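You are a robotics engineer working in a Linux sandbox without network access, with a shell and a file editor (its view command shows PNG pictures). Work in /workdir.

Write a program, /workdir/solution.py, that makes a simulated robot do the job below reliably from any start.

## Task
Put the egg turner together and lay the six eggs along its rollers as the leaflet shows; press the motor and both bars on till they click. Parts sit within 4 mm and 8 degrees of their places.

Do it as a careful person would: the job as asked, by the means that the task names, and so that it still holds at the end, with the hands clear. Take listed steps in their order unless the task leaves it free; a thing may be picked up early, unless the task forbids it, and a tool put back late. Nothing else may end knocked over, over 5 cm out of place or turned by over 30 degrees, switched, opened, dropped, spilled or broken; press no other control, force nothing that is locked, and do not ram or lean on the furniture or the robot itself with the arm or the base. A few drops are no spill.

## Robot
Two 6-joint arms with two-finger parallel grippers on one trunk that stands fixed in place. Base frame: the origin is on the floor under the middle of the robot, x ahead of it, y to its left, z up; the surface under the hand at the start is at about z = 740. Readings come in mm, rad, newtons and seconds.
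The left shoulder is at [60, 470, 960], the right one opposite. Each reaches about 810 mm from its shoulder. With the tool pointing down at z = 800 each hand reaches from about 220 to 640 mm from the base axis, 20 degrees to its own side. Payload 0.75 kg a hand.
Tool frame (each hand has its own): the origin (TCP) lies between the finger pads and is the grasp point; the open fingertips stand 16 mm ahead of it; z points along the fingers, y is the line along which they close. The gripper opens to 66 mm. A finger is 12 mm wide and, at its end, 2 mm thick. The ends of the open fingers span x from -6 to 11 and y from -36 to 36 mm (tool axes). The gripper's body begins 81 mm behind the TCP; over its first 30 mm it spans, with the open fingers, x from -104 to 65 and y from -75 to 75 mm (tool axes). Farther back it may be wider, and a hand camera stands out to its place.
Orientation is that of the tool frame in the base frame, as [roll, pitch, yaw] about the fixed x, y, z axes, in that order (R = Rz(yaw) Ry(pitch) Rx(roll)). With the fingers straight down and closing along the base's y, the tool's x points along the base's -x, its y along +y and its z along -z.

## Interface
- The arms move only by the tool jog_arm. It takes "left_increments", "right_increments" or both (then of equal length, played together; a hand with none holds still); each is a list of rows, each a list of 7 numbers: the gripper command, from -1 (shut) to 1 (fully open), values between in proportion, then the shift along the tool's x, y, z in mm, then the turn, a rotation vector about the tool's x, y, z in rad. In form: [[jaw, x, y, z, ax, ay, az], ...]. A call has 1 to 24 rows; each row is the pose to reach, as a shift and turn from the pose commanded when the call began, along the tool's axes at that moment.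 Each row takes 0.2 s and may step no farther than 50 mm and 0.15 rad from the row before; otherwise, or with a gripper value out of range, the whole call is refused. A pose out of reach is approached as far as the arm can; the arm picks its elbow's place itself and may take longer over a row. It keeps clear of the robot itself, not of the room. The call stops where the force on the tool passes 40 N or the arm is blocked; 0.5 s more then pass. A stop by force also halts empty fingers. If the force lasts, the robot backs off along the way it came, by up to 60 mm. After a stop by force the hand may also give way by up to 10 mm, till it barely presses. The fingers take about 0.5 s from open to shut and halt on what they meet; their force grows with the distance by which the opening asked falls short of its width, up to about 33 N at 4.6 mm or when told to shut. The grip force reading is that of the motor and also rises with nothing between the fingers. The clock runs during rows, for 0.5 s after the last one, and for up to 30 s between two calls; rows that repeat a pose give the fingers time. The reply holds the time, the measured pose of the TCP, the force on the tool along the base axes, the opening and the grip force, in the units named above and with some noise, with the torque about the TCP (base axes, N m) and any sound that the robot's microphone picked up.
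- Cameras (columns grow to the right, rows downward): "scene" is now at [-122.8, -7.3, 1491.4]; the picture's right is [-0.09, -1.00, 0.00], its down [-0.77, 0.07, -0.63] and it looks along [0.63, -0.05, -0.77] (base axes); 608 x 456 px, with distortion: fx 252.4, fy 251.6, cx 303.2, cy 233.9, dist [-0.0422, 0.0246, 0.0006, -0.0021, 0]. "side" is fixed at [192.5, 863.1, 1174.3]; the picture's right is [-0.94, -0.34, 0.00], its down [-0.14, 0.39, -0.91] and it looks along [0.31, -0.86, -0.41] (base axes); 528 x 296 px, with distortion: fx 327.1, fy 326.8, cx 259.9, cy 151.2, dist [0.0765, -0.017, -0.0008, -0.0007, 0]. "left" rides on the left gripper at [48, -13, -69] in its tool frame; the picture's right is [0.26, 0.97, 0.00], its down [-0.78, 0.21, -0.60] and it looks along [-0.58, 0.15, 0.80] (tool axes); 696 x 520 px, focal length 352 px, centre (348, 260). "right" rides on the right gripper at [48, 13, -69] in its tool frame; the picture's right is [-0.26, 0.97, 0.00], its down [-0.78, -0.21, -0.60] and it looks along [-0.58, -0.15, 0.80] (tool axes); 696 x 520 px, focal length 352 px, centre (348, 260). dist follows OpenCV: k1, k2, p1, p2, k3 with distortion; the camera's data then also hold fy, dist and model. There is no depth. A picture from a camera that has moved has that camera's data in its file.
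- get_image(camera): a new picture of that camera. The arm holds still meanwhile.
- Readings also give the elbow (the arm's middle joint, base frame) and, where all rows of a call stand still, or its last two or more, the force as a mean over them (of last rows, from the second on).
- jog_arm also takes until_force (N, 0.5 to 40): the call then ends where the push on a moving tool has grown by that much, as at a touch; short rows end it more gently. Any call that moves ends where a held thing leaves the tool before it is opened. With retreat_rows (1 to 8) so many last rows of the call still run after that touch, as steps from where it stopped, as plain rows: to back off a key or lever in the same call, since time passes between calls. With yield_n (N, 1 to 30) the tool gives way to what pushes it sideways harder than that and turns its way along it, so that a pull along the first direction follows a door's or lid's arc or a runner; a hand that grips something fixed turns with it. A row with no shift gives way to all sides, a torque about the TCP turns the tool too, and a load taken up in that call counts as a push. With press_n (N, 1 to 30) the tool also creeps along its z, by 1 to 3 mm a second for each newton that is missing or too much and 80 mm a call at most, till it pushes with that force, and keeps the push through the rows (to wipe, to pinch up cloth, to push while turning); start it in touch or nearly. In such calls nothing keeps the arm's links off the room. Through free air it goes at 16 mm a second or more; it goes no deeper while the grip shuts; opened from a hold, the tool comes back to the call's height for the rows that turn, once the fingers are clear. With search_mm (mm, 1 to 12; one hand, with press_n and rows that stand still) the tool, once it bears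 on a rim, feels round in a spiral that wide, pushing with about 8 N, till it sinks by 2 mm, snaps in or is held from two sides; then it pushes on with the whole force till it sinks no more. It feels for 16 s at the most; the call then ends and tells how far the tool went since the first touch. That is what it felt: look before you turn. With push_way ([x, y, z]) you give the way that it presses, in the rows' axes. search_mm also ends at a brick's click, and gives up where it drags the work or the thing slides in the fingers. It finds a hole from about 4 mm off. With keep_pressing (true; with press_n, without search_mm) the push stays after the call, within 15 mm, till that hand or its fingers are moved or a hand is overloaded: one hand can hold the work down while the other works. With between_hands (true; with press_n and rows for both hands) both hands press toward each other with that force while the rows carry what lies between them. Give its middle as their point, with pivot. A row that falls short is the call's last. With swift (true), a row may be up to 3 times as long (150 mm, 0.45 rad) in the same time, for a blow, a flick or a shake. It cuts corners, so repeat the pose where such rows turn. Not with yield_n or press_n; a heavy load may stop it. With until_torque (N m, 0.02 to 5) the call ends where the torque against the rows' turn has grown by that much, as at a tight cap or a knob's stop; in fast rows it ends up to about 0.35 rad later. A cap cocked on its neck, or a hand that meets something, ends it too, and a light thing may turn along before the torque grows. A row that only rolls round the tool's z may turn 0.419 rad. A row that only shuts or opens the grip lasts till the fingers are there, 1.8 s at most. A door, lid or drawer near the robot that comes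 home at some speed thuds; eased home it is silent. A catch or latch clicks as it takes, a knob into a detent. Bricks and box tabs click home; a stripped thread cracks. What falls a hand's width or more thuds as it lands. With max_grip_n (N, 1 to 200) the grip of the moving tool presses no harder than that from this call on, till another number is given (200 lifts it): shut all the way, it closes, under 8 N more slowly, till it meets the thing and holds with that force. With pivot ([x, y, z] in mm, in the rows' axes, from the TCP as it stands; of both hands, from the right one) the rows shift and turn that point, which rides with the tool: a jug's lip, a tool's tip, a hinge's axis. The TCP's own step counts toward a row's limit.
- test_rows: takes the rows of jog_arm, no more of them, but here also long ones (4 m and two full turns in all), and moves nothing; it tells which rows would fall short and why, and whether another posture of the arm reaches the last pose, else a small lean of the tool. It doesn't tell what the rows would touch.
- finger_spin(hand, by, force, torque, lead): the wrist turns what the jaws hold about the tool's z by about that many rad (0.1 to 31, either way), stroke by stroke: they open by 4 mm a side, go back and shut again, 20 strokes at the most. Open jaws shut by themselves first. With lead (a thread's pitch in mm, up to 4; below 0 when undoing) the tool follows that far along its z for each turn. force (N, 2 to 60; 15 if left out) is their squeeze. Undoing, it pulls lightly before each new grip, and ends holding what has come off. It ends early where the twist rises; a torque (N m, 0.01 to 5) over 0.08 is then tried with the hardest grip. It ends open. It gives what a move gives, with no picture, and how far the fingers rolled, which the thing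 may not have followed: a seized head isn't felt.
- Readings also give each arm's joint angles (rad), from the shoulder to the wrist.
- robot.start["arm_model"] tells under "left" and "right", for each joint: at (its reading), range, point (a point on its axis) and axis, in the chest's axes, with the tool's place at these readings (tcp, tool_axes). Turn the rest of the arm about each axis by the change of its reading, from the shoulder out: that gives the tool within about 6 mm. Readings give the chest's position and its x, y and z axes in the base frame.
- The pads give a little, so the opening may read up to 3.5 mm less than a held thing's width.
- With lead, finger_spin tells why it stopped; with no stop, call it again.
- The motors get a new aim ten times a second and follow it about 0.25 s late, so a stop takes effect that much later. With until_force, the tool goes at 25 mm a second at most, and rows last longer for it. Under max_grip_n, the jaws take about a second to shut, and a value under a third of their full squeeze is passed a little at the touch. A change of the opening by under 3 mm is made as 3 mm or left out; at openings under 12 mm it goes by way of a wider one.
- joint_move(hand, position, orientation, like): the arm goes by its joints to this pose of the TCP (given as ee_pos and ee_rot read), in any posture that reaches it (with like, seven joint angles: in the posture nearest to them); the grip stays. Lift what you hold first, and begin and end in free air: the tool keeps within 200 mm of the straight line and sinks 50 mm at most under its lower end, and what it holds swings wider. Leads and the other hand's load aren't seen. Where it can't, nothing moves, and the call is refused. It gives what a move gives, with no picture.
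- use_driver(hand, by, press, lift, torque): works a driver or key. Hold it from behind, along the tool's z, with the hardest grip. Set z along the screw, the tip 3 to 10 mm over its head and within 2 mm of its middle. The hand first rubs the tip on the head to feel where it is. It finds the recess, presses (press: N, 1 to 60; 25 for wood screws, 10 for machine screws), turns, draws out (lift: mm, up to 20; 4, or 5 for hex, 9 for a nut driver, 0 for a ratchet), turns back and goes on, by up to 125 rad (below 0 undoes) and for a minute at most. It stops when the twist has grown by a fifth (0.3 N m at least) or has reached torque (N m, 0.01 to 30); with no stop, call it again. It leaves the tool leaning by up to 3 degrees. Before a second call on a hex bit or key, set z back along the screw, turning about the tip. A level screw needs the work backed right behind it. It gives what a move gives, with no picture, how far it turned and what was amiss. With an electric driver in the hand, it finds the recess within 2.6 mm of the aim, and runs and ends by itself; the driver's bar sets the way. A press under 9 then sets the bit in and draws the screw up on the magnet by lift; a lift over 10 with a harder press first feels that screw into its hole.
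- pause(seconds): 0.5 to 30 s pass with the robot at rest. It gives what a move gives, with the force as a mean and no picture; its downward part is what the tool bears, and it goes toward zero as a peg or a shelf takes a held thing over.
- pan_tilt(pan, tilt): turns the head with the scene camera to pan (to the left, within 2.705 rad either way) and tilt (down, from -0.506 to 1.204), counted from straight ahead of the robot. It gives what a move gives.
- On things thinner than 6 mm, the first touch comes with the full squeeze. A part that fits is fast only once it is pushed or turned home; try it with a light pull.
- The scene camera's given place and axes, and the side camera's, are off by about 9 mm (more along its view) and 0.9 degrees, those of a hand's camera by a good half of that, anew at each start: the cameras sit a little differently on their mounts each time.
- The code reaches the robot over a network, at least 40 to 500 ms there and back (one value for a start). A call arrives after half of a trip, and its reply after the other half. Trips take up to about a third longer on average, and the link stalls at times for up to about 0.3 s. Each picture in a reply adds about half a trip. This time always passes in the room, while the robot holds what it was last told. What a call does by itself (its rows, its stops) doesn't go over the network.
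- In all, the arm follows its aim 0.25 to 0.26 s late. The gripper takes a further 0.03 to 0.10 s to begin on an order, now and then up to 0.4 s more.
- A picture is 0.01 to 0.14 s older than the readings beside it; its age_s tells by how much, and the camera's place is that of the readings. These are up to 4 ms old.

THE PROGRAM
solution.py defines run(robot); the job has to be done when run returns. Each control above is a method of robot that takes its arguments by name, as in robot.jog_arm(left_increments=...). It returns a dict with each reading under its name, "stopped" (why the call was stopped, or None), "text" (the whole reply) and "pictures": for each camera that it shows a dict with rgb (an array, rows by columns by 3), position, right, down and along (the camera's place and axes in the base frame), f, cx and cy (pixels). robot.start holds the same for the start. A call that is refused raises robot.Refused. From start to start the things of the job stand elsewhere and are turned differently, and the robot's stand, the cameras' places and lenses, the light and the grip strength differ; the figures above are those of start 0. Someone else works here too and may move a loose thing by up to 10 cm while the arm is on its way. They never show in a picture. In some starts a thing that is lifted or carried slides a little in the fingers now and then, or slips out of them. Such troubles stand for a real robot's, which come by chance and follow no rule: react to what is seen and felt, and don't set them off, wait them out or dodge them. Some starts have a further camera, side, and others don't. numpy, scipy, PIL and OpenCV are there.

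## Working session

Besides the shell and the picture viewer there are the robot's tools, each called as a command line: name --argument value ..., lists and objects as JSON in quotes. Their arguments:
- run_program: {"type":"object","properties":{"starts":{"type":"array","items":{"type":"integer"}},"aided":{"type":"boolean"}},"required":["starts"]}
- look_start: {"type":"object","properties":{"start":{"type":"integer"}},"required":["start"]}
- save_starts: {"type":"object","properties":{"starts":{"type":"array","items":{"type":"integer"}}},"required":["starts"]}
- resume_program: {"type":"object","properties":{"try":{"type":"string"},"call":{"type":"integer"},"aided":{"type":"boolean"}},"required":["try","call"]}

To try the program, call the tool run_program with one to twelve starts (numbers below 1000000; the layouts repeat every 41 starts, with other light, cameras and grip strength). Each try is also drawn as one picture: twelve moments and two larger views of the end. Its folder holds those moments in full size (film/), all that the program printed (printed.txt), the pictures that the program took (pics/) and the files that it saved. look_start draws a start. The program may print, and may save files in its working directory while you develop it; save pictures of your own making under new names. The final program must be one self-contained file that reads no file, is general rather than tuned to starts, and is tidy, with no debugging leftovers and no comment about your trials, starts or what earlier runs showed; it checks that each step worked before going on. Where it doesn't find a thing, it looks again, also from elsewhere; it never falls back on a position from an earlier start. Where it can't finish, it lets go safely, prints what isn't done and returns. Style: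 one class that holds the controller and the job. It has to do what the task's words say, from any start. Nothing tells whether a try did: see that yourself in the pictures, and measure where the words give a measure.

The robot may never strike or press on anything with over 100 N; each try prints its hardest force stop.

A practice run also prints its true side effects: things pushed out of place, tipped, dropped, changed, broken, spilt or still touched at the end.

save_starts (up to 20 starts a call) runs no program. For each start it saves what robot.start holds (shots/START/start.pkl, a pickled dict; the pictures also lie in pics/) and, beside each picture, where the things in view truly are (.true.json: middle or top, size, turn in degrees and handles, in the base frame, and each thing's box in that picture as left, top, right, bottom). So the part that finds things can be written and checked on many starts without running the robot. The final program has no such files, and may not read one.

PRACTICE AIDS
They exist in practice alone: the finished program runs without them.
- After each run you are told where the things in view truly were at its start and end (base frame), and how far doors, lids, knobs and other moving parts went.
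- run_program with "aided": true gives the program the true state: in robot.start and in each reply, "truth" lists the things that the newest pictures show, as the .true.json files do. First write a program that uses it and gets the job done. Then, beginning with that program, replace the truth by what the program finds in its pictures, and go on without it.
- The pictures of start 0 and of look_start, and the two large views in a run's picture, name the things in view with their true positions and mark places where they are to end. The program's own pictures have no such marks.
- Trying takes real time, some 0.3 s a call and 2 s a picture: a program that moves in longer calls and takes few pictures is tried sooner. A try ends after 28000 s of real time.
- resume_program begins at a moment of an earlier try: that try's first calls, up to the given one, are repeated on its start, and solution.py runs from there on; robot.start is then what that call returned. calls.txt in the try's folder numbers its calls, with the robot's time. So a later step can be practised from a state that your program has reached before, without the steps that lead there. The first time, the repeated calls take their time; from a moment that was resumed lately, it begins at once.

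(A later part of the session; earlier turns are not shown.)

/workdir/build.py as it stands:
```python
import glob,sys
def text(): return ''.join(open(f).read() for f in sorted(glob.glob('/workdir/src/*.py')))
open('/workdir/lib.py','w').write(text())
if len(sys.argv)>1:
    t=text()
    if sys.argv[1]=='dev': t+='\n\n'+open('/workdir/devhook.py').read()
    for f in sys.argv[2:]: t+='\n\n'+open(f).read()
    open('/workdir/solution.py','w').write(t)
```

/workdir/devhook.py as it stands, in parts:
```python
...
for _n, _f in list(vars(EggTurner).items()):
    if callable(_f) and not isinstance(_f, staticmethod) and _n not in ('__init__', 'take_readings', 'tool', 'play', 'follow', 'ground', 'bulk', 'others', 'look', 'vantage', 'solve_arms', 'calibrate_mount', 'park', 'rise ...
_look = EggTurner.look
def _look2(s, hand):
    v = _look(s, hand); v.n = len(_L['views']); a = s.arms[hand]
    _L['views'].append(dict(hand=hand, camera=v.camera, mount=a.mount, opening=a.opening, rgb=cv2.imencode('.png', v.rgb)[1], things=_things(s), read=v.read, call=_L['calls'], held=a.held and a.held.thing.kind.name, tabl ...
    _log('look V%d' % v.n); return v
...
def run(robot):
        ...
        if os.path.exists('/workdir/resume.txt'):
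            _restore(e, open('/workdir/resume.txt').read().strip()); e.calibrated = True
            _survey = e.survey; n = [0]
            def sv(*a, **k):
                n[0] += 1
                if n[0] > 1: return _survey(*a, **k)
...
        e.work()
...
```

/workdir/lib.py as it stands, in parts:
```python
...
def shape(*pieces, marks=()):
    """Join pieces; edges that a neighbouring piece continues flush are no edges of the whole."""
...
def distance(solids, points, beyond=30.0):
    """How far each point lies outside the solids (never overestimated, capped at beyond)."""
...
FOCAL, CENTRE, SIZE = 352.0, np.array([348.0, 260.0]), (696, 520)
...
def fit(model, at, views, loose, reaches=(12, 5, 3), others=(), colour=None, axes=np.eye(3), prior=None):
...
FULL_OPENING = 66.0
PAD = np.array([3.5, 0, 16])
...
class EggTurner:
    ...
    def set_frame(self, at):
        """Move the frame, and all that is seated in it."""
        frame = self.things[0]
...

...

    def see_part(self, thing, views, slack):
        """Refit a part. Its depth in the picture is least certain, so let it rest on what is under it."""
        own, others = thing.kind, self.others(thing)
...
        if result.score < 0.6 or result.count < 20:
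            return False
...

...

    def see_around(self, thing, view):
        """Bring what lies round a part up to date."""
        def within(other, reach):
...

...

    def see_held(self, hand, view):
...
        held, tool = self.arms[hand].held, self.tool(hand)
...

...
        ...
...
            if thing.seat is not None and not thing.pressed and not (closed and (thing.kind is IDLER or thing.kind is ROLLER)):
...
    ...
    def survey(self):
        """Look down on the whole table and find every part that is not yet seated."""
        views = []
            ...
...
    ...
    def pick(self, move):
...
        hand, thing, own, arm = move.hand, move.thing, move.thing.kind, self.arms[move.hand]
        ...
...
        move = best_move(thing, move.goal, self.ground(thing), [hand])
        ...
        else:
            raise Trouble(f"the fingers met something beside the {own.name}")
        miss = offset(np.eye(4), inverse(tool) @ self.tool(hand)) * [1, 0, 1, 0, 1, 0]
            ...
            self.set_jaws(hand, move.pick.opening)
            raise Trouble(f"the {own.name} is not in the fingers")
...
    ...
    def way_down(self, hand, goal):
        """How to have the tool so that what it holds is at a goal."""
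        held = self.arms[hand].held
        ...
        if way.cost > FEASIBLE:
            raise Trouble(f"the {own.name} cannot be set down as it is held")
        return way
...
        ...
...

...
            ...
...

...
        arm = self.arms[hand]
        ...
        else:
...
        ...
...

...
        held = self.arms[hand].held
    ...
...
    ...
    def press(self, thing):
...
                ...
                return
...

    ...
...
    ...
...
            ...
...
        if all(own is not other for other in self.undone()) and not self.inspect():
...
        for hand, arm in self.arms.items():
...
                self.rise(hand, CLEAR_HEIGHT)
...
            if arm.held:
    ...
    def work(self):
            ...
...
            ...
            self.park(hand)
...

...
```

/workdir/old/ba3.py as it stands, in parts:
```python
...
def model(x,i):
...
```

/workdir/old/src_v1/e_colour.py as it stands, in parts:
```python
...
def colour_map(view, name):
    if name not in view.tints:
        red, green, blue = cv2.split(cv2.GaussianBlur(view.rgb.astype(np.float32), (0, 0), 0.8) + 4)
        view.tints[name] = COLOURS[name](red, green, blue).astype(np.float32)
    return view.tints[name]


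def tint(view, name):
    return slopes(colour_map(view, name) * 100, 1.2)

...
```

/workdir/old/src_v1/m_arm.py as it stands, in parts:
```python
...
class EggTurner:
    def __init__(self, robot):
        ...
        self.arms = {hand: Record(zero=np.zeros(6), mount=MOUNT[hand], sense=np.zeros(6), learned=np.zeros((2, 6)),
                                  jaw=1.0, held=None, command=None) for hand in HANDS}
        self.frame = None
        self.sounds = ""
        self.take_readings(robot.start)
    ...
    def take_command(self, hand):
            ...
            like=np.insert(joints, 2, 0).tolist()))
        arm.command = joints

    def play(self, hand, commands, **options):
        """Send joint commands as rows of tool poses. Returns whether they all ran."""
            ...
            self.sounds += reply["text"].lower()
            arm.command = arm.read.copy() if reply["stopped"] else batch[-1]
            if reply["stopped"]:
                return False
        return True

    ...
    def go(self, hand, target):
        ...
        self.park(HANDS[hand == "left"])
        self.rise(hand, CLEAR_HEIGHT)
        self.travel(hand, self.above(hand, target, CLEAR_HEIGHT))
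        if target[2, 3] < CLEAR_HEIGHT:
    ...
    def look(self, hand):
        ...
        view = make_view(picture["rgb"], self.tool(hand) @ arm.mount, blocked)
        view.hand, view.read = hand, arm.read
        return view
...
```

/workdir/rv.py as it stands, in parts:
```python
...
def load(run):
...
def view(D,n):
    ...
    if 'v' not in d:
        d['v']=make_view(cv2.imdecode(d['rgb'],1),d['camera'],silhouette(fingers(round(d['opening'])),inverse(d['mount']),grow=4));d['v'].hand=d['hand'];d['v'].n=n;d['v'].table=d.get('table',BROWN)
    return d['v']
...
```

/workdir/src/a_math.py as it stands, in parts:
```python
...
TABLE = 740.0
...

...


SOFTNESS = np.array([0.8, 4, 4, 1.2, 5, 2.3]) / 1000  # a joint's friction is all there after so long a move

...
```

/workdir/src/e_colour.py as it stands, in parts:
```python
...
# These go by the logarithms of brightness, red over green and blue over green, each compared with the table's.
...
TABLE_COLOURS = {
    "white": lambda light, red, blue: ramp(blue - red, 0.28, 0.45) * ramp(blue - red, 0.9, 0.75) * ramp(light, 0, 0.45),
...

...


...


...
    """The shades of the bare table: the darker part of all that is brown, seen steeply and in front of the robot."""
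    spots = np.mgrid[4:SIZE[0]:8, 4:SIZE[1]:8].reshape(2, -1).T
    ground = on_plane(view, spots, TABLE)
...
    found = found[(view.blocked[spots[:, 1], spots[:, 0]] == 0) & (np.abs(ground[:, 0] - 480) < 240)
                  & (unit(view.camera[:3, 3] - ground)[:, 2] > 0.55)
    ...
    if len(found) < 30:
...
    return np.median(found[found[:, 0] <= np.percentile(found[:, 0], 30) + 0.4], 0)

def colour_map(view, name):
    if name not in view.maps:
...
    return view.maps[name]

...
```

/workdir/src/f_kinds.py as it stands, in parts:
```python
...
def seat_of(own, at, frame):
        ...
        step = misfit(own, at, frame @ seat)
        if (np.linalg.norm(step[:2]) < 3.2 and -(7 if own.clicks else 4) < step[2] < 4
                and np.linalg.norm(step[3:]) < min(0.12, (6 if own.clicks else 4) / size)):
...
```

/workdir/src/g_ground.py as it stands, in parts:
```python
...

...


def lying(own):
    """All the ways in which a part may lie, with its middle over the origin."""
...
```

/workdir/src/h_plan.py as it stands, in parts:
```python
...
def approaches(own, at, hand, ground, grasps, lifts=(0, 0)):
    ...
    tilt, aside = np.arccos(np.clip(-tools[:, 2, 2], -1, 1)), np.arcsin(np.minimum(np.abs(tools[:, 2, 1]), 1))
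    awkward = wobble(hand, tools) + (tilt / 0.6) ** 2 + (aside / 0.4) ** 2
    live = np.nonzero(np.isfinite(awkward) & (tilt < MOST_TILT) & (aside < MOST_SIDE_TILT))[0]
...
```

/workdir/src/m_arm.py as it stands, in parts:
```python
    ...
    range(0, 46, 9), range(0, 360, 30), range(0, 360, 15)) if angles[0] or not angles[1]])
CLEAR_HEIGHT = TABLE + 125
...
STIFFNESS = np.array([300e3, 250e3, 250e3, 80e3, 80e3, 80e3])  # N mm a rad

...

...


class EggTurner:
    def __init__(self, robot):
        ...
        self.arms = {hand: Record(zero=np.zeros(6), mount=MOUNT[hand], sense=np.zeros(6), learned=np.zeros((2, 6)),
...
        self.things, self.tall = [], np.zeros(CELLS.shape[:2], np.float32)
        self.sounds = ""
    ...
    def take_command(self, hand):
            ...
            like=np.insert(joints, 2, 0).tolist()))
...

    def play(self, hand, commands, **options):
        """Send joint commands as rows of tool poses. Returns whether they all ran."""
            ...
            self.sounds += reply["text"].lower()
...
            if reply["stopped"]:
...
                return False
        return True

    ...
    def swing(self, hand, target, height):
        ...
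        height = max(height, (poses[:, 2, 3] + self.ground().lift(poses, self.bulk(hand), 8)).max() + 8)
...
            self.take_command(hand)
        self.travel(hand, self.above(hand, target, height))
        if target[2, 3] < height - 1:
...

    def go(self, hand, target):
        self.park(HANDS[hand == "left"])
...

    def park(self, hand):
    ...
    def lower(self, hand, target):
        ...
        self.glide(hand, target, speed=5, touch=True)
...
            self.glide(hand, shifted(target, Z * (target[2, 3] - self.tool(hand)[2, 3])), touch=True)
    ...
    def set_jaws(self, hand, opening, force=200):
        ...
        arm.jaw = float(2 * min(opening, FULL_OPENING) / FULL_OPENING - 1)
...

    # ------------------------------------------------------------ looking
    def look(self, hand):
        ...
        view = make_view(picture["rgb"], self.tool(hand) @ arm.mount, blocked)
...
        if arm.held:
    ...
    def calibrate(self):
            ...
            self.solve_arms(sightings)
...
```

```bash
cd /workdir
grep -h "short\|reach" runs/021_start0/log.txt | head -2 | cut -c1-330
python - <<'E'
import re
def sub(path, old, new):
    s=open(path).read(); assert s.count(old)==1,(path,old,s.count(old)); open(path,'w').write(s.replace(old,new))
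sub('src/a_math.py','''SOFTNESS =''','''def wobble(hand, tools):
    """Strain for fine work: a nearly straight elbow also magnifies the scatter of the arm's aim."""
    bend = backward(hand, tools)[..., 2] - np.arctan2(UPPER_ARM[0], UPPER_ARM[2])
    return strain(hand, tools) + np.nan_to_num(0.3 / np.tan(np.clip(bend, 0.2, np.pi / 2)) ** 2)


SOFTNESS =''')
sub('src/h_plan.py','awkward = strain(hand, tools)','awkward = wobble(hand, tools)')
sub('src/e_colour.py','''def table_colour(view, shades):
    """The shades of the bare table: the darker part of all that is brown, seen steeply and in front of the robot."""
    spots = np.mgrid[4:SIZE[0]:8, 4:SIZE[1]:8].reshape(2, -1).T
    ground = on_plane(view, spots, TABLE)
    found = shades[spots[:, 1], spots[:, 0]]
''','''def channels(view):
    return cv2.split(cv2.GaussianBlur(view.rgb.astype(np.float32), (0, 0), 0.8) + 4)


def shades(view):
    red, green, blue = channels(view)
    return np.log(np.dstack([green, red / green, blue / green]))


def table_colour(view):
    """The shades of the bare table: the darker part of all that is brown, seen steeply and in front of the robot."""
    spots = np.mgrid[4:SIZE[0]:8, 4:SIZE[1]:8].reshape(2, -1).T
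    ground = on_plane(view, spots, TABLE)
    found = shades(view)[spots[:, 1], spots[:, 0]]
''')
sub('src/e_colour.py','''        return np.array([4.3, 0.32, -0.36], np.float32)
''','''        return view.table
''')
sub('src/e_colour.py','''        red, green, blue = cv2.split(cv2.GaussianBlur(view.rgb.astype(np.float32), (0, 0), 0.8) + 4)
        if name in PLAIN_COLOURS:
            view.maps[name] = PLAIN_COLOURS[name](red, green, blue)
        else:
            shades = np.log(np.dstack([green, red / green, blue / green]))
            view.maps[name] = TABLE_COLOURS[name](*cv2.split(shades - table_colour(view, shades)))
''','''        view.maps[name] = (PLAIN_COLOURS[name](*channels(view)) if name in PLAIN_COLOURS
                           else TABLE_COLOURS[name](*cv2.split(shades(view) - view.table)))
''')
sub('src/e_colour.py','''TABLE_COLOURS = {''','''BROWN = np.array([4.3, 0.32, -0.36], np.float32)
TABLE_COLOURS = {''')
sub('src/f_kinds.py','-(11 if own.clicks else 4)','-(7 if own.clicks else 4)')
sub('src/m_arm.py','''jaw=1.0, held=None, command=None) for hand in HANDS}''','''jaw=1.0, held=None, command=None, astray=True, table=BROWN) for hand in HANDS}''')
sub('src/m_arm.py','''        arm.command = joints

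''','''        arm.command, arm.astray, arm.learned = joints, False, np.zeros((2, 6))

''')
sub('src/m_arm.py','''            arm.command = arm.read.copy() if reply["stopped"] else batch[-1]
            if reply["stopped"]:
                return False
''','''            arm.command = batch[-1]
            if reply["stopped"]:
                arm.command, arm.astray = arm.read - lag(hand, arm.read, np.ones(6)), True
                return False
''')
sub('src/m_arm.py','''        self.rise(hand, height)
        self.travel(''','''        self.rise(hand, max(height, CLEAR_HEIGHT * arm.astray))
        if arm.astray:
            self.take_command(hand)
        self.travel(''')
sub('src/m_arm.py','''        if 0.7 < self.tool(hand)[2, 3] - target[2, 3] < 3:''','''        if 0.7 < self.tool(hand)[2, 3] - target[2, 3] < 5:''')
sub('src/m_arm.py','''        self.play(hand, [arm.command], max_grip_n=force)
''','''        if not (self.play(hand, [arm.command], max_grip_n=force) or opening and self.play(hand, [arm.command] * 4)):
            raise Trouble(f"the {hand} fingers were stopped")
''')
sub('src/m_arm.py','''view.hand, view.read = hand, arm.read''','''view.hand, view.read, view.table = hand, arm.read, arm.table''')
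sub('src/m_arm.py','''    def go(self, hand, target):
        self.park(HANDS[hand == "left"])
        self.swing(hand, target, CLEAR_HEIGHT)
''','''    def go(self, hand, target):
        self.park(HANDS[hand == "left"])
        self.swing(hand, target, CLEAR_HEIGHT * (np.linalg.norm((target - self.tool(hand))[:2, 3]) > 70))
''')
E
cat > src/n_job.py <<'E'

    # ------------------------------------------------------------ keeping track of things

    def parts(self, own):
        return [thing for thing in self.things if thing.kind is own]

    def others(self, thing):
        return near([other for other in self.things if other is not thing], thing.kind, thing.at)

    def forget(self, thing):
        self.things = [other for other in self.things if other is not thing]

    def set_frame(self, at):
        """Move the frame, and all that is seated in it."""
        frame = self.things[0]
        change = at @ inverse(frame.at)
        for thing in self.things:
            if thing.seat is not None:
                thing.at = change @ thing.at
        frame.at = self.frame = at

    def see_frame(self, view, slack=5):
        """Refit the frame. Returns False only where enough of it should show and it is not there."""
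        level = pose(self.frame[:3, 3], along(self.frame[:3, 0] * [1, 1, 0]))
        result = refit(FRAME_KIND, level, [view], self.others(self.things[0]), slack, (0.003, 0.003, slack / 300))
        if result.score > 0.7 and result.count > 60:
            self.set_frame(result.at)
        return result.score > 0.6 or result.count < 60

    def see_part(self, thing, views, slack):
        """Refit a part. Its depth in the picture is least certain, so let it rest on what is under it."""
        own, others = thing.kind, self.others(thing)
        turns, axes = (0.01, 0.12, 0.15) if own.round else (0.01, 0.01, 0.1), upturned(own, thing.at)[:3, :3]
        result = refit(own, thing.at, views, others, slack, turns, axes)
        if result.score < 0.6 or result.count < 20:
            return False
        at = upturned(own, result.at)
        thing.seat = seat_of(own, at, self.frame)
        if thing.seat is None:
            shaken = np.array([shifted(at, (x, y, 0)) for x, y in product((-2, -1, 0, 1, 2), repeat=2)])
            rise = self.ground(thing).lift(shaken, own.skin, 0).min()
        else:
            rise = np.inf if own.clicks else (self.frame @ own.seats[thing.seat])[2, 3] - at[2, 3]
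        if abs(rise) < 4.5:
            ray = views[-1].camera[:3, 3] - at[:3, 3]
            at = shifted(at, ray * rise / max(ray[2], 50))
            at = upturned(own, fit(own.model, at, views, (3, 3, 0.3, 0.01, 0.01, 0.1), (4, 3), others).at)
        thing.at = at
        return True

    def recognise(self, thing, view):
        """Make sure, from close by, which way round a part lies."""
        own, middle = thing.kind, apply(thing.at, thing.kind.middle)
        guesses = [thing.at, pose(middle) @ HALF_TURN @ pose(-middle) @ thing.at]
        if len(lying(own)) < 30:
            ground, poses = self.ground(thing), np.array([shifted(at, middle * [1, 1, 0]) for at in lying(own)])
            guesses += [shifted(at, Z * rise) for at, rise in zip(poses, ground.lift(poses, own.skin, 0)) if rise < 15]
        others = self.others(thing)
        rival, known = identify(own, guesses, [view], others), refit_part(own, thing.at, [view], others, 6)
        if rival.score > max(merit(own, known) + 0.03, 0.6):
            thing.at = upturned(own, rival.at)
        return self.see_part(thing, [view], 6)

    def see_around(self, thing, view):
        """Bring what lies round a part up to date."""
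        def within(other, reach):
            points = apply(inverse(other.at) @ thing.at, thing.kind.skin[::9])
            return distance(other.kind.model.solids, points, reach).min() < reach

        frame, holders = self.things[:2]
        if within(frame, 50):
            self.see_frame(view)
        if within(holders, 50):
            result = refit(HOLDERS_KIND, holders.at, [view], self.others(holders), 4, (0.001, 0.001, 0.002))
            if result.score > 0.6 and result.count > 60:
                holders.at = result.at
        for other in self.things[2:]:
            if other is not thing and other.seat is None and within(other, 35):
                self.see_part(other, [view], 4)

    def see_held(self, hand, view):
        """Refit what a hand holds; it can slide between the pads and turn about their closing line."""
        held, tool = self.arms[hand].held, self.tool(hand)
        own, pad = held.thing.kind, pose(PAD - Z * 4)
        result = refit(own, held.thing.at, [view], (), (3, 0.5, 3), (0.02, 0.1, 0.02), tool[:3, :3])
        if result.score < 0.8:
            for x, z, turn in product((-6, 0, 6), (0, 6), (-0.3, -0.15, 0, 0.15, 0.3)):
                start = tool @ pad @ screw(np.array([x, 0, z, 0, turn, 0])) @ inverse(pad) @ held.at
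                other = fit(own.model, start, [view], (4, 0.5, 4, 0.02, 0.1, 0.02), (18, 8, 4, 3), axes=tool[:3, :3])
                if merit(own, other) > merit(own, result) + 0.05:
                    result = other
        if result.score > 0.55:
            held.thing.at, held.at = result.at, inverse(tool) @ result.at

    def inspect(self):
        """Look down on the frame and check all that has been laid into it and is not yet held in."""
        hand = HANDS[bool(self.frame[1, 3] < 0)]
        side = np.sign(SHOULDER[hand][1])
        self.set_jaws(hand, FULL_OPENING)
        self.go(hand, self.vantage(hand, apply(self.frame, Z * 30), 250, leaning(0.2, side * 0.8, side * 1.6)))
        view = self.look(hand)
        if not self.see_frame(view, 12):
            return False
        closed = any(thing.seat is not None for thing in self.parts(GEAR_BAR))
        for thing in self.things[2:]:
            if thing.seat is not None and not thing.pressed and not (closed and thing.kind in (IDLER, ROLLER)):
                if not self.see_part(thing, [view], 3):
                    thing.seat = None
        return True

    def survey(self):
        """Look down on the whole table and find every part that is not yet seated."""
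        views = []
        spots = [self.frame[:3, 3] + [35, 120 * k, 0] for k in range(-4, 6)]
        for hand, arm in self.arms.items():
            side = np.sign(SHOULDER[hand][1])
            self.set_jaws(hand, FULL_OPENING)
            for spot in sorted((spot for spot in spots if side * spot[1] > -70), key=lambda spot: side * spot[1]):
                self.go(hand, self.vantage(hand, spot, 370, leaning(0.25, side * np.pi / 2, side * np.pi / 2)))
                views.append(self.look(hand))
                views[-1].table = table_colour(views[-1])
            arm.table = np.median([view.table for view in views if view.hand == hand], 0)
        x, y = self.frame[:2, 3]
        if not self.things:
            self.tall = tall_things(views, x + 170)
        allowed = (self.tall == 0) & (CELLS[..., 0] > x - 240) & (np.abs(CELLS[..., 1] - y) < 680)
        if not self.things:
            frame = [thing_of(FRAME_KIND, self.frame)]
            holders = search(HOLDERS_KIND, 1, views, frame, allowed)
            if not holders:
                raise Trouble("the racks are not to be seen")
            self.things = frame + holders
        self.things = self.things[:2] + [thing for thing in self.things[2:] if thing.seat is not None]
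        for own in (GEAR_BAR, FRONT_BAR, ROLLER, EGG, IDLER, MOTOR, THERMOMETER):
            if len(self.parts(own)) < len(own.seats):
                self.things += search(own, len(own.seats) - len(self.parts(own)), views, self.things, allowed)

    # ------------------------------------------------------------ taking and setting down

    def draw_up(self, hand, by):
        now = self.tool(hand)
        self.glide(hand, self.above(hand, now, now[2, 3] + by), speed=8)

    def pick(self, move):
        """Take a part. Returns False where a close look shows that the move has to be planned anew."""
        hand, thing, own, arm = move.hand, move.thing, move.thing.kind, self.arms[move.hand]
        self.set_jaws(hand, FULL_OPENING)
        hover = move.pick.tool @ pose(Z * -55)
        self.go(hand, shifted(hover, Z * max(headroom(self.ground(), hover[None], FULL_OPENING, 8, 8)[0] + 20, 0)))
        views, seat, planned = [self.look(hand)], thing.seat, move.pick.tool
        self.see_around(thing, views[0])
        if not self.recognise(thing, views[0]):
            raise Lost(f"the {own.name} is not where it was")
        move = best_move(thing, move.goal, self.ground(thing), [hand])
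        if move.cost > FEASIBLE or thing.seat not in (None, seat):
            return False
        thing.tried[move.grasp] += 1
        grip = inverse(thing.at) @ move.pick.tool
        clear = max(headroom(self.ground(), move.pick.tool[None], gap, 4, 4)[0] for gap in (0, 20, 40))
        self.swing(hand, shifted(move.pick.tool, Z * (clear + 9)), 0)
        views.append(self.look(hand))
        before = thing.at
        if not self.see_part(thing, views[int(np.linalg.norm(offset(planned, move.pick.tool)[3:]) > 0.5):], 2):
            raise Lost(f"the {own.name} is not where it was")
        tool = nudged(before, misfit(own, before, thing.at)) @ grip
        self.set_jaws(hand, move.pick.opening)
        for _ in range(2):
            self.line_up(hand, shifted(tool, Z * clear), PAD[None], 1.0)
            if self.lower(hand, tool) < 3:
                break
        else:
            raise Trouble(f"the fingers met something beside the {own.name}")
        miss = offset(np.eye(4), inverse(tool) @ self.tool(hand)) * [1, 0, 1, 0, 1, 0]
        self.set_jaws(hand, 0, own.force)
        if not -4.5 < arm.opening - own.grasps[move.grasp].width < 2.5:
            self.set_jaws(hand, move.pick.opening)
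            raise Trouble(f"the {own.name} is not in the fingers")
        arm.held = Record(thing=thing, at=inverse(grip @ screw(miss)), width=arm.opening, origin=thing.at)
        thing.seat = None
        self.draw_up(hand, own.engage + 15)
        return True

    def way_down(self, hand, goal):
        """How to have the tool so that what it holds is at a goal."""
        held = self.arms[hand].held
        own, grasp = held.thing.kind, Record(at=inverse(held.at), width=held.width)
        way = approaches(own, goal, hand, self.ground(), [grasp], (own.least_drop, own.most_drop))[0]
        if way.cost > FEASIBLE:
            raise Trouble(f"the {own.name} cannot be set down as it is held")
        return way

    def take_aim(self, hand, at_frame):
        """Check on what a hand holds, and on the frame if that is where it goes."""
        self.check_grip(hand)
        view = self.look(hand)
        self.see_held(hand, view)
        if at_frame and not (self.see_frame(view) or self.see_frame(view, 15)):
            raise Lost("the frame is not where it was")

    def check_grip(self, hand):
        arm = self.arms[hand]
        if arm.held and arm.opening < arm.held.width / 2:
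            thing, arm.held = arm.held.thing, None
            self.forget(thing)
            raise Lost(f"the {thing.kind.name} slipped out of the fingers")

    def place(self, hand, goal):
        """Set down what a hand holds. Where it lands on a rim, lift it, look, and try a little to the side."""
        arm = self.arms[hand]
        thing, own = arm.held.thing, arm.held.thing.kind
        at_frame, spot = seat_of(own, goal, self.frame) is not None, inverse(self.frame) @ goal
        self.go(hand, shifted(self.way_down(hand, goal).tool, Z * (own.engage + 35)))
        self.take_aim(hand, at_frame)
        for aside in ((0, 0), (0, 0), (0, 1.2), (0, -1.2), (1.2, 0), (-1.2, 0), (0, 2.2), (0, -2.2)):
            way = self.way_down(hand, self.frame @ spot)
            spot = inverse(self.frame) @ way.tool @ arm.held.at
            self.swing(hand, shifted(way.tool, Z * (own.engage + 9)), 0)
            self.take_aim(hand, at_frame)
            tool = self.frame @ shifted(spot, (*aside, 0)) @ inverse(arm.held.at)
            self.line_up(hand, shifted(tool, Z * (own.engage + 1)), apply(arm.held.at, own.skin), 0.7)
            self.sounds = ""
            if self.lower(hand, shifted(tool, Z * way.lift)) < (4 if at_frame else 8):
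                break
            self.glide(hand, shifted(tool, Z * (own.engage + 9)), speed=8)
        else:
            raise Trouble(f"the {own.name} does not go into its place")
        self.check_grip(hand)
        self.set_jaws(hand, way.opening)
        arm.held, thing.at = None, upturned(own, self.frame @ spot)
        thing.pressed = own.clicks and at_frame and self.clicked()
        self.draw_up(hand, 60 - way.lift)
        self.set_jaws(hand, FULL_OPENING)
        view = self.look(hand)
        if at_frame:
            self.see_frame(view)
        if not (self.see_part(thing, [view], 4) and (thing.seat is not None) == at_frame or self.recognise(thing, view)):
            raise Lost(f"the {own.name} did not stay where it was put")

    def put_aside(self, hand):
        """Set down what a hand holds on a free spot, or else where it came from."""
        held = self.arms[hand].held
        own, ground = held.thing.kind, self.ground()
        grasp = Record(at=inverse(held.at), width=held.width)
        self.place(hand, min([*free_spots(own, ground, self.things[1].at), held.origin], key=lambda goal: approaches(
            own, goal, hand, ground, [grasp], (own.least_drop, own.most_drop))[0].cost + 3 * (goal is held.origin)))

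    def clicked(self):
        return "snap" in self.sounds or "click" in self.sounds

    def push_down(self, thing, point):
        """Push on a point of a part with the shut fingertips, harder and harder. Returns whether it clicked."""
        spot = apply(thing.at, point)
        tools = ATTITUDES.copy()
        tools[:, :3, 3] = spot - tools[:, :3, :3] @ PAD
        blocked = 10 * np.maximum(headroom(self.ground(), tools, 0, 2, 8) - 4, 0)
        costs = [wobble(hand, tools) + (np.arccos(-tools[:, 2, 2]) / 0.4) ** 2 + blocked for hand in HANDS]
        side, k = np.unravel_index(np.argmin(costs), np.shape(costs))
        hand, arm = HANDS[side], self.arms[HANDS[side]]
        self.set_jaws(hand, FULL_OPENING)
        self.go(hand, shifted(tools[k], Z * 35))
        view = self.look(hand)
        if not self.see_frame(view):
            raise Lost("the frame is not where it was")
        tool = shifted(tools[k], apply(thing.at, point) - spot)
        self.set_jaws(hand, 0)
        self.line_up(hand, shifted(tool, Z * 4), PAD[None], 1.5)
        self.sounds = ""
        self.lower(hand, tool)
        start, rates = arm.command, jacobian(hand, arm.read + arm.zero)[2]
        for force in range(4, 45, 4):
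            if self.clicked() or not self.play(hand, [start - rates * force / STIFFNESS] * 2):
                break
        if not arm.astray:
            self.play(hand, [start])
        self.draw_up(hand, 50)
        return self.clicked()

    def press(self, thing):
        """Press a part home: in its middle, and if it does not click there, toward its ends too."""
        half, top = thing.kind.model.corners[:, 1:].max(0)
        for share in (0, 0.6, -0.6, 0):
            if self.push_down(thing, np.array([0, share * half, top])):
                thing.pressed = True
                return
        raise Trouble(f"the {thing.kind.name} does not click")

    # ------------------------------------------------------------ the job

    def undone(self):
        """The kinds of part that are not all in place, in the leaflet's order."""
        return [own for own in KINDS if len(own.seats) > len(
            {thing.seat for thing in self.parts(own) if thing.seat is not None and (thing.pressed or not own.clicks)})]

    def advance(self, own):
        """Do the next thing for a kind of part, and check the frame once the kind is complete."""
        proud = [thing for thing in self.parts(own) if own.clicks and thing.seat is not None]
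        if proud:
            self.press(proud[0])
        else:
            move = plan(own, self.things, self.frame, self.things[1].at, self.tall)
            if move is None:
                raise Lost(f"no {own.name} is seen that can be reached")
            if self.pick(move):
                self.place(move.hand, move.goal)
        if own not in self.undone() and not self.inspect():
            raise Lost("the frame is not where it was")

    def free_hands(self):
        """Get both hands clear of the work and empty."""
        for hand, arm in self.arms.items():
            self.rise(hand, CLEAR_HEIGHT)
            self.check_grip(hand)
            if arm.held:
                self.put_aside(hand)

    def work(self):
        lost, troubles = True, 0
        for _ in range(MOST_STEPS):
            try:
                if not self.calibrated:
                    self.calibrate()
                self.free_hands()
                if lost:
                    if self.things:
                        self.inspect()
                    self.survey()
                    lost = False
                if not self.undone():
                    break
                self.advance(self.undone()[0])
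            except (Trouble, self.robot.Refused) as trouble:
                print(f"Trouble: {trouble}")
                lost, troubles = lost or isinstance(trouble, Lost), troubles + 1
                if troubles > MOST_TROUBLES:
                    break
        for hand in HANDS:
            self.park(hand)
        print("Not done: " + ", ".join(own.name for own in self.undone()) if self.undone() else "Done.")
E
python - <<'E'
def sub(path, old, new):
    s=open(path).read(); assert s.count(old)==1,(path,old,s.count(old)); open(path,'w').write(s.replace(old,new))
sub('src/n_job.py','''        turns, axes = (0.01, 0.12, 0.15) if own.round else (0.01, 0.01, 0.1), upturned(own, thing.at)[:3, :3]
        result = refit(own, thing.at, views, others, slack, turns, axes)
''','''        result = refit_part(own, thing.at, views, others, slack)
''')
sub('src/g_ground.py','''def lying(own):''','''def refit_part(own, at, views, others, slack):
    return refit(own, at, views, others, slack, (0.01, 0.12, 0.15) if own.round else (0.01, 0.01, 0.1), upturned(own, at)[:3, :3])


def lying(own):''')
sub('src/m_arm.py','''class EggTurner:''','''class Lost(Trouble):
    """Something has to be looked for anew."""


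class EggTurner:''')
sub('src/m_arm.py','''        self.frame = None
''','''        self.frame, self.calibrated = None, False
''')
sub('src/m_arm.py','''CLEAR_HEIGHT = TABLE + 125
''','''CLEAR_HEIGHT = TABLE + 125
MOST_STEPS, MOST_TROUBLES = 90, 8
''')
s=open('src/m_arm.py').read().rstrip('\n')+'\n        self.calibrated = True\n';open('src/m_arm.py','w').write(s)
sub('src/n_job.py','''own not in self.undone() and''','''all(own is not other for other in self.undone()) and''')
sub('src/n_job.py','''(closed and thing.kind in (IDLER, ROLLER))''','''(closed and (thing.kind is IDLER or thing.kind is ROLLER))''')
sub('src/n_job.py','''            self.rise(hand, CLEAR_HEIGHT)
            self.check_grip(hand)''','''            if arm.astray or arm.held:
                self.rise(hand, CLEAR_HEIGHT)
            self.check_grip(hand)''')
sub('devhook.py',"""; e.calibrate = lambda: None""","""; e.calibrated = True""")
sub('devhook.py',"""                if n[0] > 1: return _survey(*a, **k)
            e.survey = sv""","""                if n[0] > 1: return _survey(*a, **k)
            e.survey = sv; _insp = e.inspect; e.inspect = lambda: _insp() if n[0] else True""")
sub('devhook.py',"""'set_frame', 'swing', 'go')""","""'set_frame', 'swing', 'go', 'parts', 'undone', 'clicked', 'check_grip', 'free_hands', 'draw_up', 'take_aim', 'forget', 'way_down', 'work', 'advance')""")
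sub('devhook.py',"""held=a.held and a.held.thing.kind.name))""","""held=a.held and a.held.thing.kind.name, table=a.table))""")
sub('rv.py',"""d['v'].n=n""","""d['v'].n=n;d['v'].table=d.get('table',BROWN)""")
E
python build.py dev && python -c "import lib"
```

```text
(no output)
```

resume_program --try "016_start0" --call 363

```text
start 0: the program ran to its end; ended at 1791 s after 691 calls; force stops 35, the hardest at 47 N; side effects: none; picture: runs/022_start0/film.png
truly, at the start (base frame, mm): egg roller middle [443.0, 347.0, 768.0], turned -90.0 degrees; egg roller middle [443.0, 299.0, 768.0], turned -90.0 degrees; egg roller middle [443.0, 251.0, 768.0], turned -90.0 degrees; egg roller middle [443.0, 203.0, 768.0], turned -90.0 degrees; idler gear middle [647.0, 330.0, 753.0], turned 36.0 degrees; idler gear middle [549.0, 427.0, 753.0], turned 37.0 degrees; idler gear middle [603.0, 415.0, 753.0], turned -67.0 degrees; dial thermometer middle [387.0, -300.0, 758.0], turned 163.0 degrees; pullet egg middle [469.0, -204.0, 768.0], turned -90.0 degrees; pullet egg middle [634.0, -286.0, 760.0], turned 170.0 degrees; pullet egg middle [527.0, -336.0, 767.0], turned 108.0 degrees; pullet egg middle [689.0, -367.0, 760.0], turned 3.0 degrees; pullet egg middle [670.0, -171.0, 759.0], turned 152.0 degrees; pullet egg middle [533.0, -462.0, 760.0], turned -1.0 degrees; turner motor middle [337.0, -447.0, 761.0], turned 148.0 degrees; wide gear bar middle [306.0, 0.0, 747.0], turned -92.0 degrees
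truly, at the end (base frame, mm): egg roller middle [447.0, 38.0, 768.0], turned -92.0 degrees; egg roller middle [447.0, 95.0, 768.0], turned -92.0 degrees; egg roller middle [445.0, -17.0, 768.0], turned -92.0 degrees; egg roller middle [443.0, -73.0, 768.0], turned -92.0 degrees; idler gear middle [519.0, -48.0, 768.0], turned 88.0 degrees; idler gear middle [521.0, 8.0, 768.0], turned 88.0 degrees; idler gear middle [524.0, 64.0, 768.0], turned -92.0 degrees; dial thermometer middle [387.0, -300.0, 758.0], turned 163.0 degrees; pullet egg middle [469.0, -204.0, 768.0], turned -90.0 degrees; pullet egg middle [634.0, -286.0, 760.0], turned 170.0 degrees; pullet egg middle [527.0, -336.0, 767.0], turned 108.0 degrees; pullet egg middle [689.0, -367.0, 760.0], turned 3.0 degrees; pullet egg middle [670.0, -171.0, 759.0], turned 152.0 degrees; pullet egg middle [533.0, -462.0, 760.0], turned -1.0 degrees; turner motor middle [540.0, -105.0, 769.0], turned -92.0 degrees; wide gear bar middle [306.0, 0.0, 747.0], turned -92.0 degrees
Trouble: the motor does not click
Trouble: the motor does not click
Trouble: the motor does not click
Trouble: the motor does not click
Trouble: the motor does not click
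Trouble: the motor does not click
Trouble: the motor does not click
Trouble: the motor does not click
Trouble: the motor does not click
Not done: motor, wide bar, narrow bar, thermometer, egg
calls 1054 views 36 t 1791.3 cpu 16
```

```bash
cd /workdir && python - <<'E'
def sub(path, old, new):
    s=open(path).read(); assert s.count(old)==1,(path,old,s.count(old)); open(path,'w').write(s.replace(old,new))
sub('src/n_job.py','''        for share in (0, 0.6, -0.6, 0):
            if self.push_down(thing, np.array([0, share * half, top])):
                thing.pressed = True
                return
        raise Trouble(f"the {thing.kind.name} does not click")
''','''        if not any(self.push_down(thing, np.array([0, share * half, top])) for share in (0, 0.6, -0.6)):
            if not self.inspect() or thing.seat is None:
                raise Lost(f"the {thing.kind.name} has left its place")
            self.doubts.append(f"the {thing.kind.name} is in its place and was pressed hard, but no click was heard")
        thing.pressed = True
''')
sub('src/m_arm.py','''        self.sounds = ""
''','''        self.sounds, self.doubts = "", []
''')
sub('src/n_job.py','''        print("Not done: "''','''        for doubt in self.doubts:
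            print(f"Not sure: {doubt}")
        print("Not done: "''')
import pickle
d=pickle.load(open('runs/016_start0/state363.pkl','rb'))
for t in d['things']:
    if t['kind']=='motor': t['pressed']=True
pickle.dump(d,open('runs/016_start0/state363.pkl','wb'))
E
grep -A16 "^ *push_down" runs/022_start0/log.txt | grep "#" | head -3; grep "#" runs/022_start0/log.txt | grep " r 2 F" | head -9 | cut -c1-120; python build.py dev
```

```text
      #364 jog_arm r 1 F [-2.4 -1.7 -2.8] w 65.8 0.1  
      #365 joint_move r 0 F [ 4.1  3.4 -0.8] w 65.8 0.1  
      #366 jog_arm r 10 F [ 9.5  7.  -1.3] w 65.8 0.1  
    #372 jog_arm r 2 F [-3.4 -3.8 13.4] w 0.0 26.0  
    #373 jog_arm r 2 F [-1.8 -3.2 17.9] w 0.0 25.7  
    #374 jog_arm r 2 F [ 7.4  4.2 18.8] w 0.0 25.8  
    #375 jog_arm r 2 F [ 3.1  0.7 22.2] w 0.0 25.7  
    #376 jog_arm r 2 F [ 0.8 -2.2 21.4] w 0.0 25.4  
    #377 jog_arm r 2 F [10.9  5.9 30. ] w 0.0 25.2  
    #378 jog_arm r 2 F [ 3.1  1.8 34.2] w 0.0 26.1  
    #379 jog_arm r 2 F [-3.9 -3.  -0.9] w 0.0 0.0 stopped in row 2 (right hand): the force on the tool passed its limit 
    #390 jog_arm r 2 F [-8.3 -6.9  6.4] w 0.0 23.8  
```

resume_program --try "016_start0" --call 363

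```text
start 0: the program ran to its end; ended at 2194 s after 697 calls; force stops 0; side effects: none; picture: runs/023_start0/film.png
truly, at the start (base frame, mm): egg roller middle [443.0, 347.0, 768.0], turned -90.0 degrees; egg roller middle [443.0, 299.0, 768.0], turned -90.0 degrees; egg roller middle [443.0, 251.0, 768.0], turned -90.0 degrees; egg roller middle [443.0, 203.0, 768.0], turned -90.0 degrees; idler gear middle [647.0, 330.0, 753.0], turned 36.0 degrees; idler gear middle [549.0, 427.0, 753.0], turned 37.0 degrees; idler gear middle [603.0, 415.0, 753.0], turned -67.0 degrees; dial thermometer middle [387.0, -300.0, 758.0], turned 163.0 degrees; pullet egg middle [469.0, -204.0, 768.0], turned -90.0 degrees; pullet egg middle [634.0, -286.0, 760.0], turned 170.0 degrees; pullet egg middle [527.0, -336.0, 767.0], turned 108.0 degrees; pullet egg middle [689.0, -367.0, 760.0], turned 3.0 degrees; pullet egg middle [670.0, -171.0, 759.0], turned 152.0 degrees; pullet egg middle [533.0, -462.0, 760.0], turned -1.0 degrees; turner motor middle [337.0, -447.0, 761.0], turned 148.0 degrees; wide gear bar middle [306.0, 0.0, 747.0], turned -92.0 degrees
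truly, at the end (base frame, mm): egg roller middle [451.0, 39.0, 768.0], turned -90.0 degrees; egg roller middle [451.0, 95.0, 768.0], turned -90.0 degrees; egg roller middle [450.0, -17.0, 768.0], turned -90.0 degrees; egg roller middle [449.0, -74.0, 768.0], turned -90.0 degrees; idler gear middle [526.0, 67.0, 768.0], turned -90.0 degrees; dial thermometer middle [282.0, 178.0, 753.0], turned 56.0 degrees; pullet egg middle [409.0, 67.0, 786.0], turned -90.0 degrees; pullet egg middle [473.0, -45.0, 786.0], turned -91.0 degrees; pullet egg middle [479.0, 10.0, 785.0], turned -85.0 degrees; pullet egg middle [409.0, 11.0, 786.0], turned -90.0 degrees; pullet egg middle [408.0, -45.0, 786.0], turned -85.0 degrees; pullet egg middle [475.0, 67.0, 785.0], turned -99.0 degrees; turner motor middle [547.0, -101.0, 769.0], turned -90.0 degrees; wide gear bar middle [525.0, -3.0, 792.0], turned -90.0 degrees; narrow axle bar middle [363.0, 11.0, 784.0], turned 90.0 degrees
Trouble: the fingers met something beside the thermometer
Trouble: the fingers met something beside the egg
Trouble: the left arm cannot reach that far
Trouble: no egg is seen that can be reached
Trouble: no egg is seen that can be reached
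Trouble: no egg is seen that can be reached
Trouble: the fingers met something beside the thermometer
Trouble: the thermometer cannot be set down as it is held
Trouble: the thermometer did not stay where it was put
Not done: thermometer, egg
calls 1060 views 133 t 2193.7 cpu 73
```

```bash
cd /workdir && cat > lg.sh <<'E'
#!/bin/bash
# lg.sh run [from-plan-call [to-plan-call]] : compact log
f=runs/$1/log.txt
if [ -n "$2" ]; then sed -n "/PLAN at call $2 /,/PLAN at call ${3:-xx} /p" $f; else cat $f; fi | sed 's/^ *//' | awk -v Q="$Q" '
/^#/ { if ($0 ~ /(stop|heard|left the|block)/ || J) print; next}
/^set_jaws/ {J=0; if ($3=="0") J=1; next}
/^(glide|travel)/ {J=0; g=$1; next}
/^miss/ {if (Q=="") printf "%s %s; ", substr(g,1,1), $0; next}
/^(see_|-> True|look|pick |place |recognise|take_command)/ {J=0; next}
/^!!/ {if (last==$0) next; last=$0}
/^line_up/ {if (Q!="") next}
/^lower/ {printf "lower "; next}
/^refit/ {if (Q=="2") next}
{J=0; print}' | sed 's/miss //g; s/  */ /g; s/\[ /[/g; s/^refit //' | cut -c1-${W:-230}
E
Q=2 W=170 ./lg.sh 023_start0 | head -90
```

```text
PLAN at call 363 wide bar move(right wide bar[312. -2.3 740.8] [529.9 -4. 785.8] g67 c3.2 pick0.6 o42 place1.2 l0.5)
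lower -> -0.31
#376 jog_arm r 1 F [-0.7 -0.6 2.9] w 29.0 32.8 
lower -> 1.21
press wide bar[529.5 -4.2 786. ] (t=772)
push_down wide bar[529.5 -4.2 786. ] [0. 0. 14.6] (t=772)
#397 jog_arm r 1 F [6. 6.5 -1.8] w 0.0 25.7 
lower -> 5.31
#402 jog_arm r 2 F [5.5 5.1 15.7] w 0.0 25.5 heard: snap
inspect (t=801)
PLAN at call 407 narrow bar move(left narrow bar[272.7 315.4 740. ] [367.4 11.8 777.3] g11 c0.3 pick0.1 o28 place0.2 l0.5)
lower -> -0.55
#421 jog_arm l 1 F [0.8 -2.3 11.1] w 14.8 33.0 
lower -> 8.83
lower -> 7.95
lower -> -0.48
press narrow bar[367.9 9.6 780.3] (t=888)
push_down narrow bar[367.9 9.6 780.3] [0. 0. 14.6] (t=888)
#455 jog_arm l 1 F [-4. 5.9 0.3] w 0.0 25.4 
lower -> -1.02
#462 jog_arm l 2 F [5.3 -5.8 22.7] w 0.0 25.8 heard: snap
inspect (t=906)
PLAN at call 472 thermometer move(right thermometer[386.6 -302.2 764.1] [279.2 -60.1 766.3] g0 c7.6 pick0.0 o52 place0.0 l0.5)
lower -> -1.81
#484 jog_arm r 1 F [-3.5 -1.9 1.6] w 38.0 33.0 
lower -> -0.86
PLAN at call 500 thermometer move(left thermometer[277.8 -61.3 765.2] [567.7 69.7 773.6] g5 c1.5 pick0.3 o52 place1.2 l3.3)
lower -> -4.12
#517 jog_arm l 1 F [-0.8 3.5 1.4] w 38.3 32.9 
lower -> 9.30
lower -> 0.55
inspect (t=1069)
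PLAN at call 546 egg move(right egg[532.8 -465.8 759.7] [480.3 66.3 789.9] g2 c6.2 pick1.4 o52 place4.3 l5.3)
lower -> 0.55
#558 jog_arm r 1 F [-2.4 0.6 2.6] w 38.6 8.2 
lower -> 0.37
PLAN at call 575 egg move(right egg[471.5 -207.1 768.4] [413.6 67.5 787.3] g6 c2.3 pick0.4 o52 place1.8 l5.1)
lower -> -0.71
#587 jog_arm r 1 F [-0.3 -0.3 1.7] w 38.6 6.9 
lower -> -0.67
PLAN at call 601 egg move(right egg[524.4 -342.6 765.3] [478.7 10.2 787.2] g8 c2.2 pick0.2 o52 place1.9 l4.5)
lower -> -0.29
#612 jog_arm r 1 F [-0.2 -0.1 2.6] w 39.1 6.6 
lower -> -0.42
PLAN at call 629 egg move(right egg[636.2 -292.6 760.1] [477.2 -45.6 787.6] g10 c1.9 pick0.9 o57 place0.9 l3.9)
lower -> -1.44
#644 jog_arm r 1 F [-1.1 -0.3 1.7] w 39.1 7.8 
lower -> -0.86
PLAN at call 658 egg move(right egg[690.9 -374.4 758.6] [413.4 11.9 787.9] g8 c2.1 pick1.4 o57 place0.7 l1.5)
lower -> -0.55
#672 jog_arm r 1 F [-8.1 -0.6 1.3] w 38.9 8.1 
lower -> 0.44
PLAN at call 696 egg move(right egg[673.7 -177.4 759.2] [412.2 -44.6 786.9] g6 c4.6 pick3.9 o56 place0.5 l2.1)
lower -> 0.73
#710 jog_arm r 1 F [-1.8 -0.9 1.9] w 39.4 6.2 
lower -> 0.42
inspect (t=1450)
PLAN at call 728 thermometer move(left thermometer[568.9 70.2 774.6] [568.2 69.7 774.2] g7 c3.6 pick2.3 o48 place1.3 l6.7)
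lower -> 3.90
lower -> 3.93
!! the fingers met something beside the thermometer
PLAN at call 747 egg move(left egg[482.6 66.7 785.7] [480.1 66.7 787.7] g8 c9.0 pick8.6 o44 place0.4 l1.5)
lower -> 0.31
#758 jog_arm l 1 F [0.2 -0.7 3.3] w 39.1 5.9 
lower -> -0.35
PLAN at call 770 egg move(left egg[483.9 66.1 783.2] [480.1 65.7 787.5] g12 c52.7 pick50.8 o44 place1.9 l4.4)
lower -> 3.36
lower -> 3.25
!! the fingers met something beside the egg
PLAN at call 782 egg move(left egg[483.5 66.3 784.2] [320.3 179.9 761.5] g14 c42.7 pick35.6 o44 place0.4 l1.5)
!! the left arm cannot reach that far
PLAN at call 790 egg move(left egg[487.9 63.9 787.7] [481.5 62.7 787.5] g10 c2.7 pick1.9 o48 place0.8 l3.6)
lower -> -0.89
#801 jog_arm l 1 F [-4.7 4.5 1.4] w 39.1 7.1 
lower -> -1.90
inspect (t=1636)
PLAN at call 829 egg move(left egg[482.6 63.8 785.1] [481.2 64.7 787.7] g9 c15.2 pick14.8 o44 place0.4 l1.5)
lower -> 0.29
#844 jog_arm l 1 F [-3.8 3.9 1.2] w 39.1 6.1 
lower -> -0.61
PLAN at call 858 egg None
inspect (t=1726)
survey (t=1752)
PLAN at call 895 egg move(right egg[486.5 9.8 782.7] [480. 8.9 787.6] g5 c42.4 pick40.3 o46 place1.8 l5.7)
-> False
PLAN at call 900 egg None
inspect (t=1836)
survey (t=1844)
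PLAN at call 933 thermometer move(left thermometer[568.2 67.2 776.4] [569.1 67.2 774.5] g5 c3.7 pick2.4 o48 place1.4 l3.3)
-> False
```

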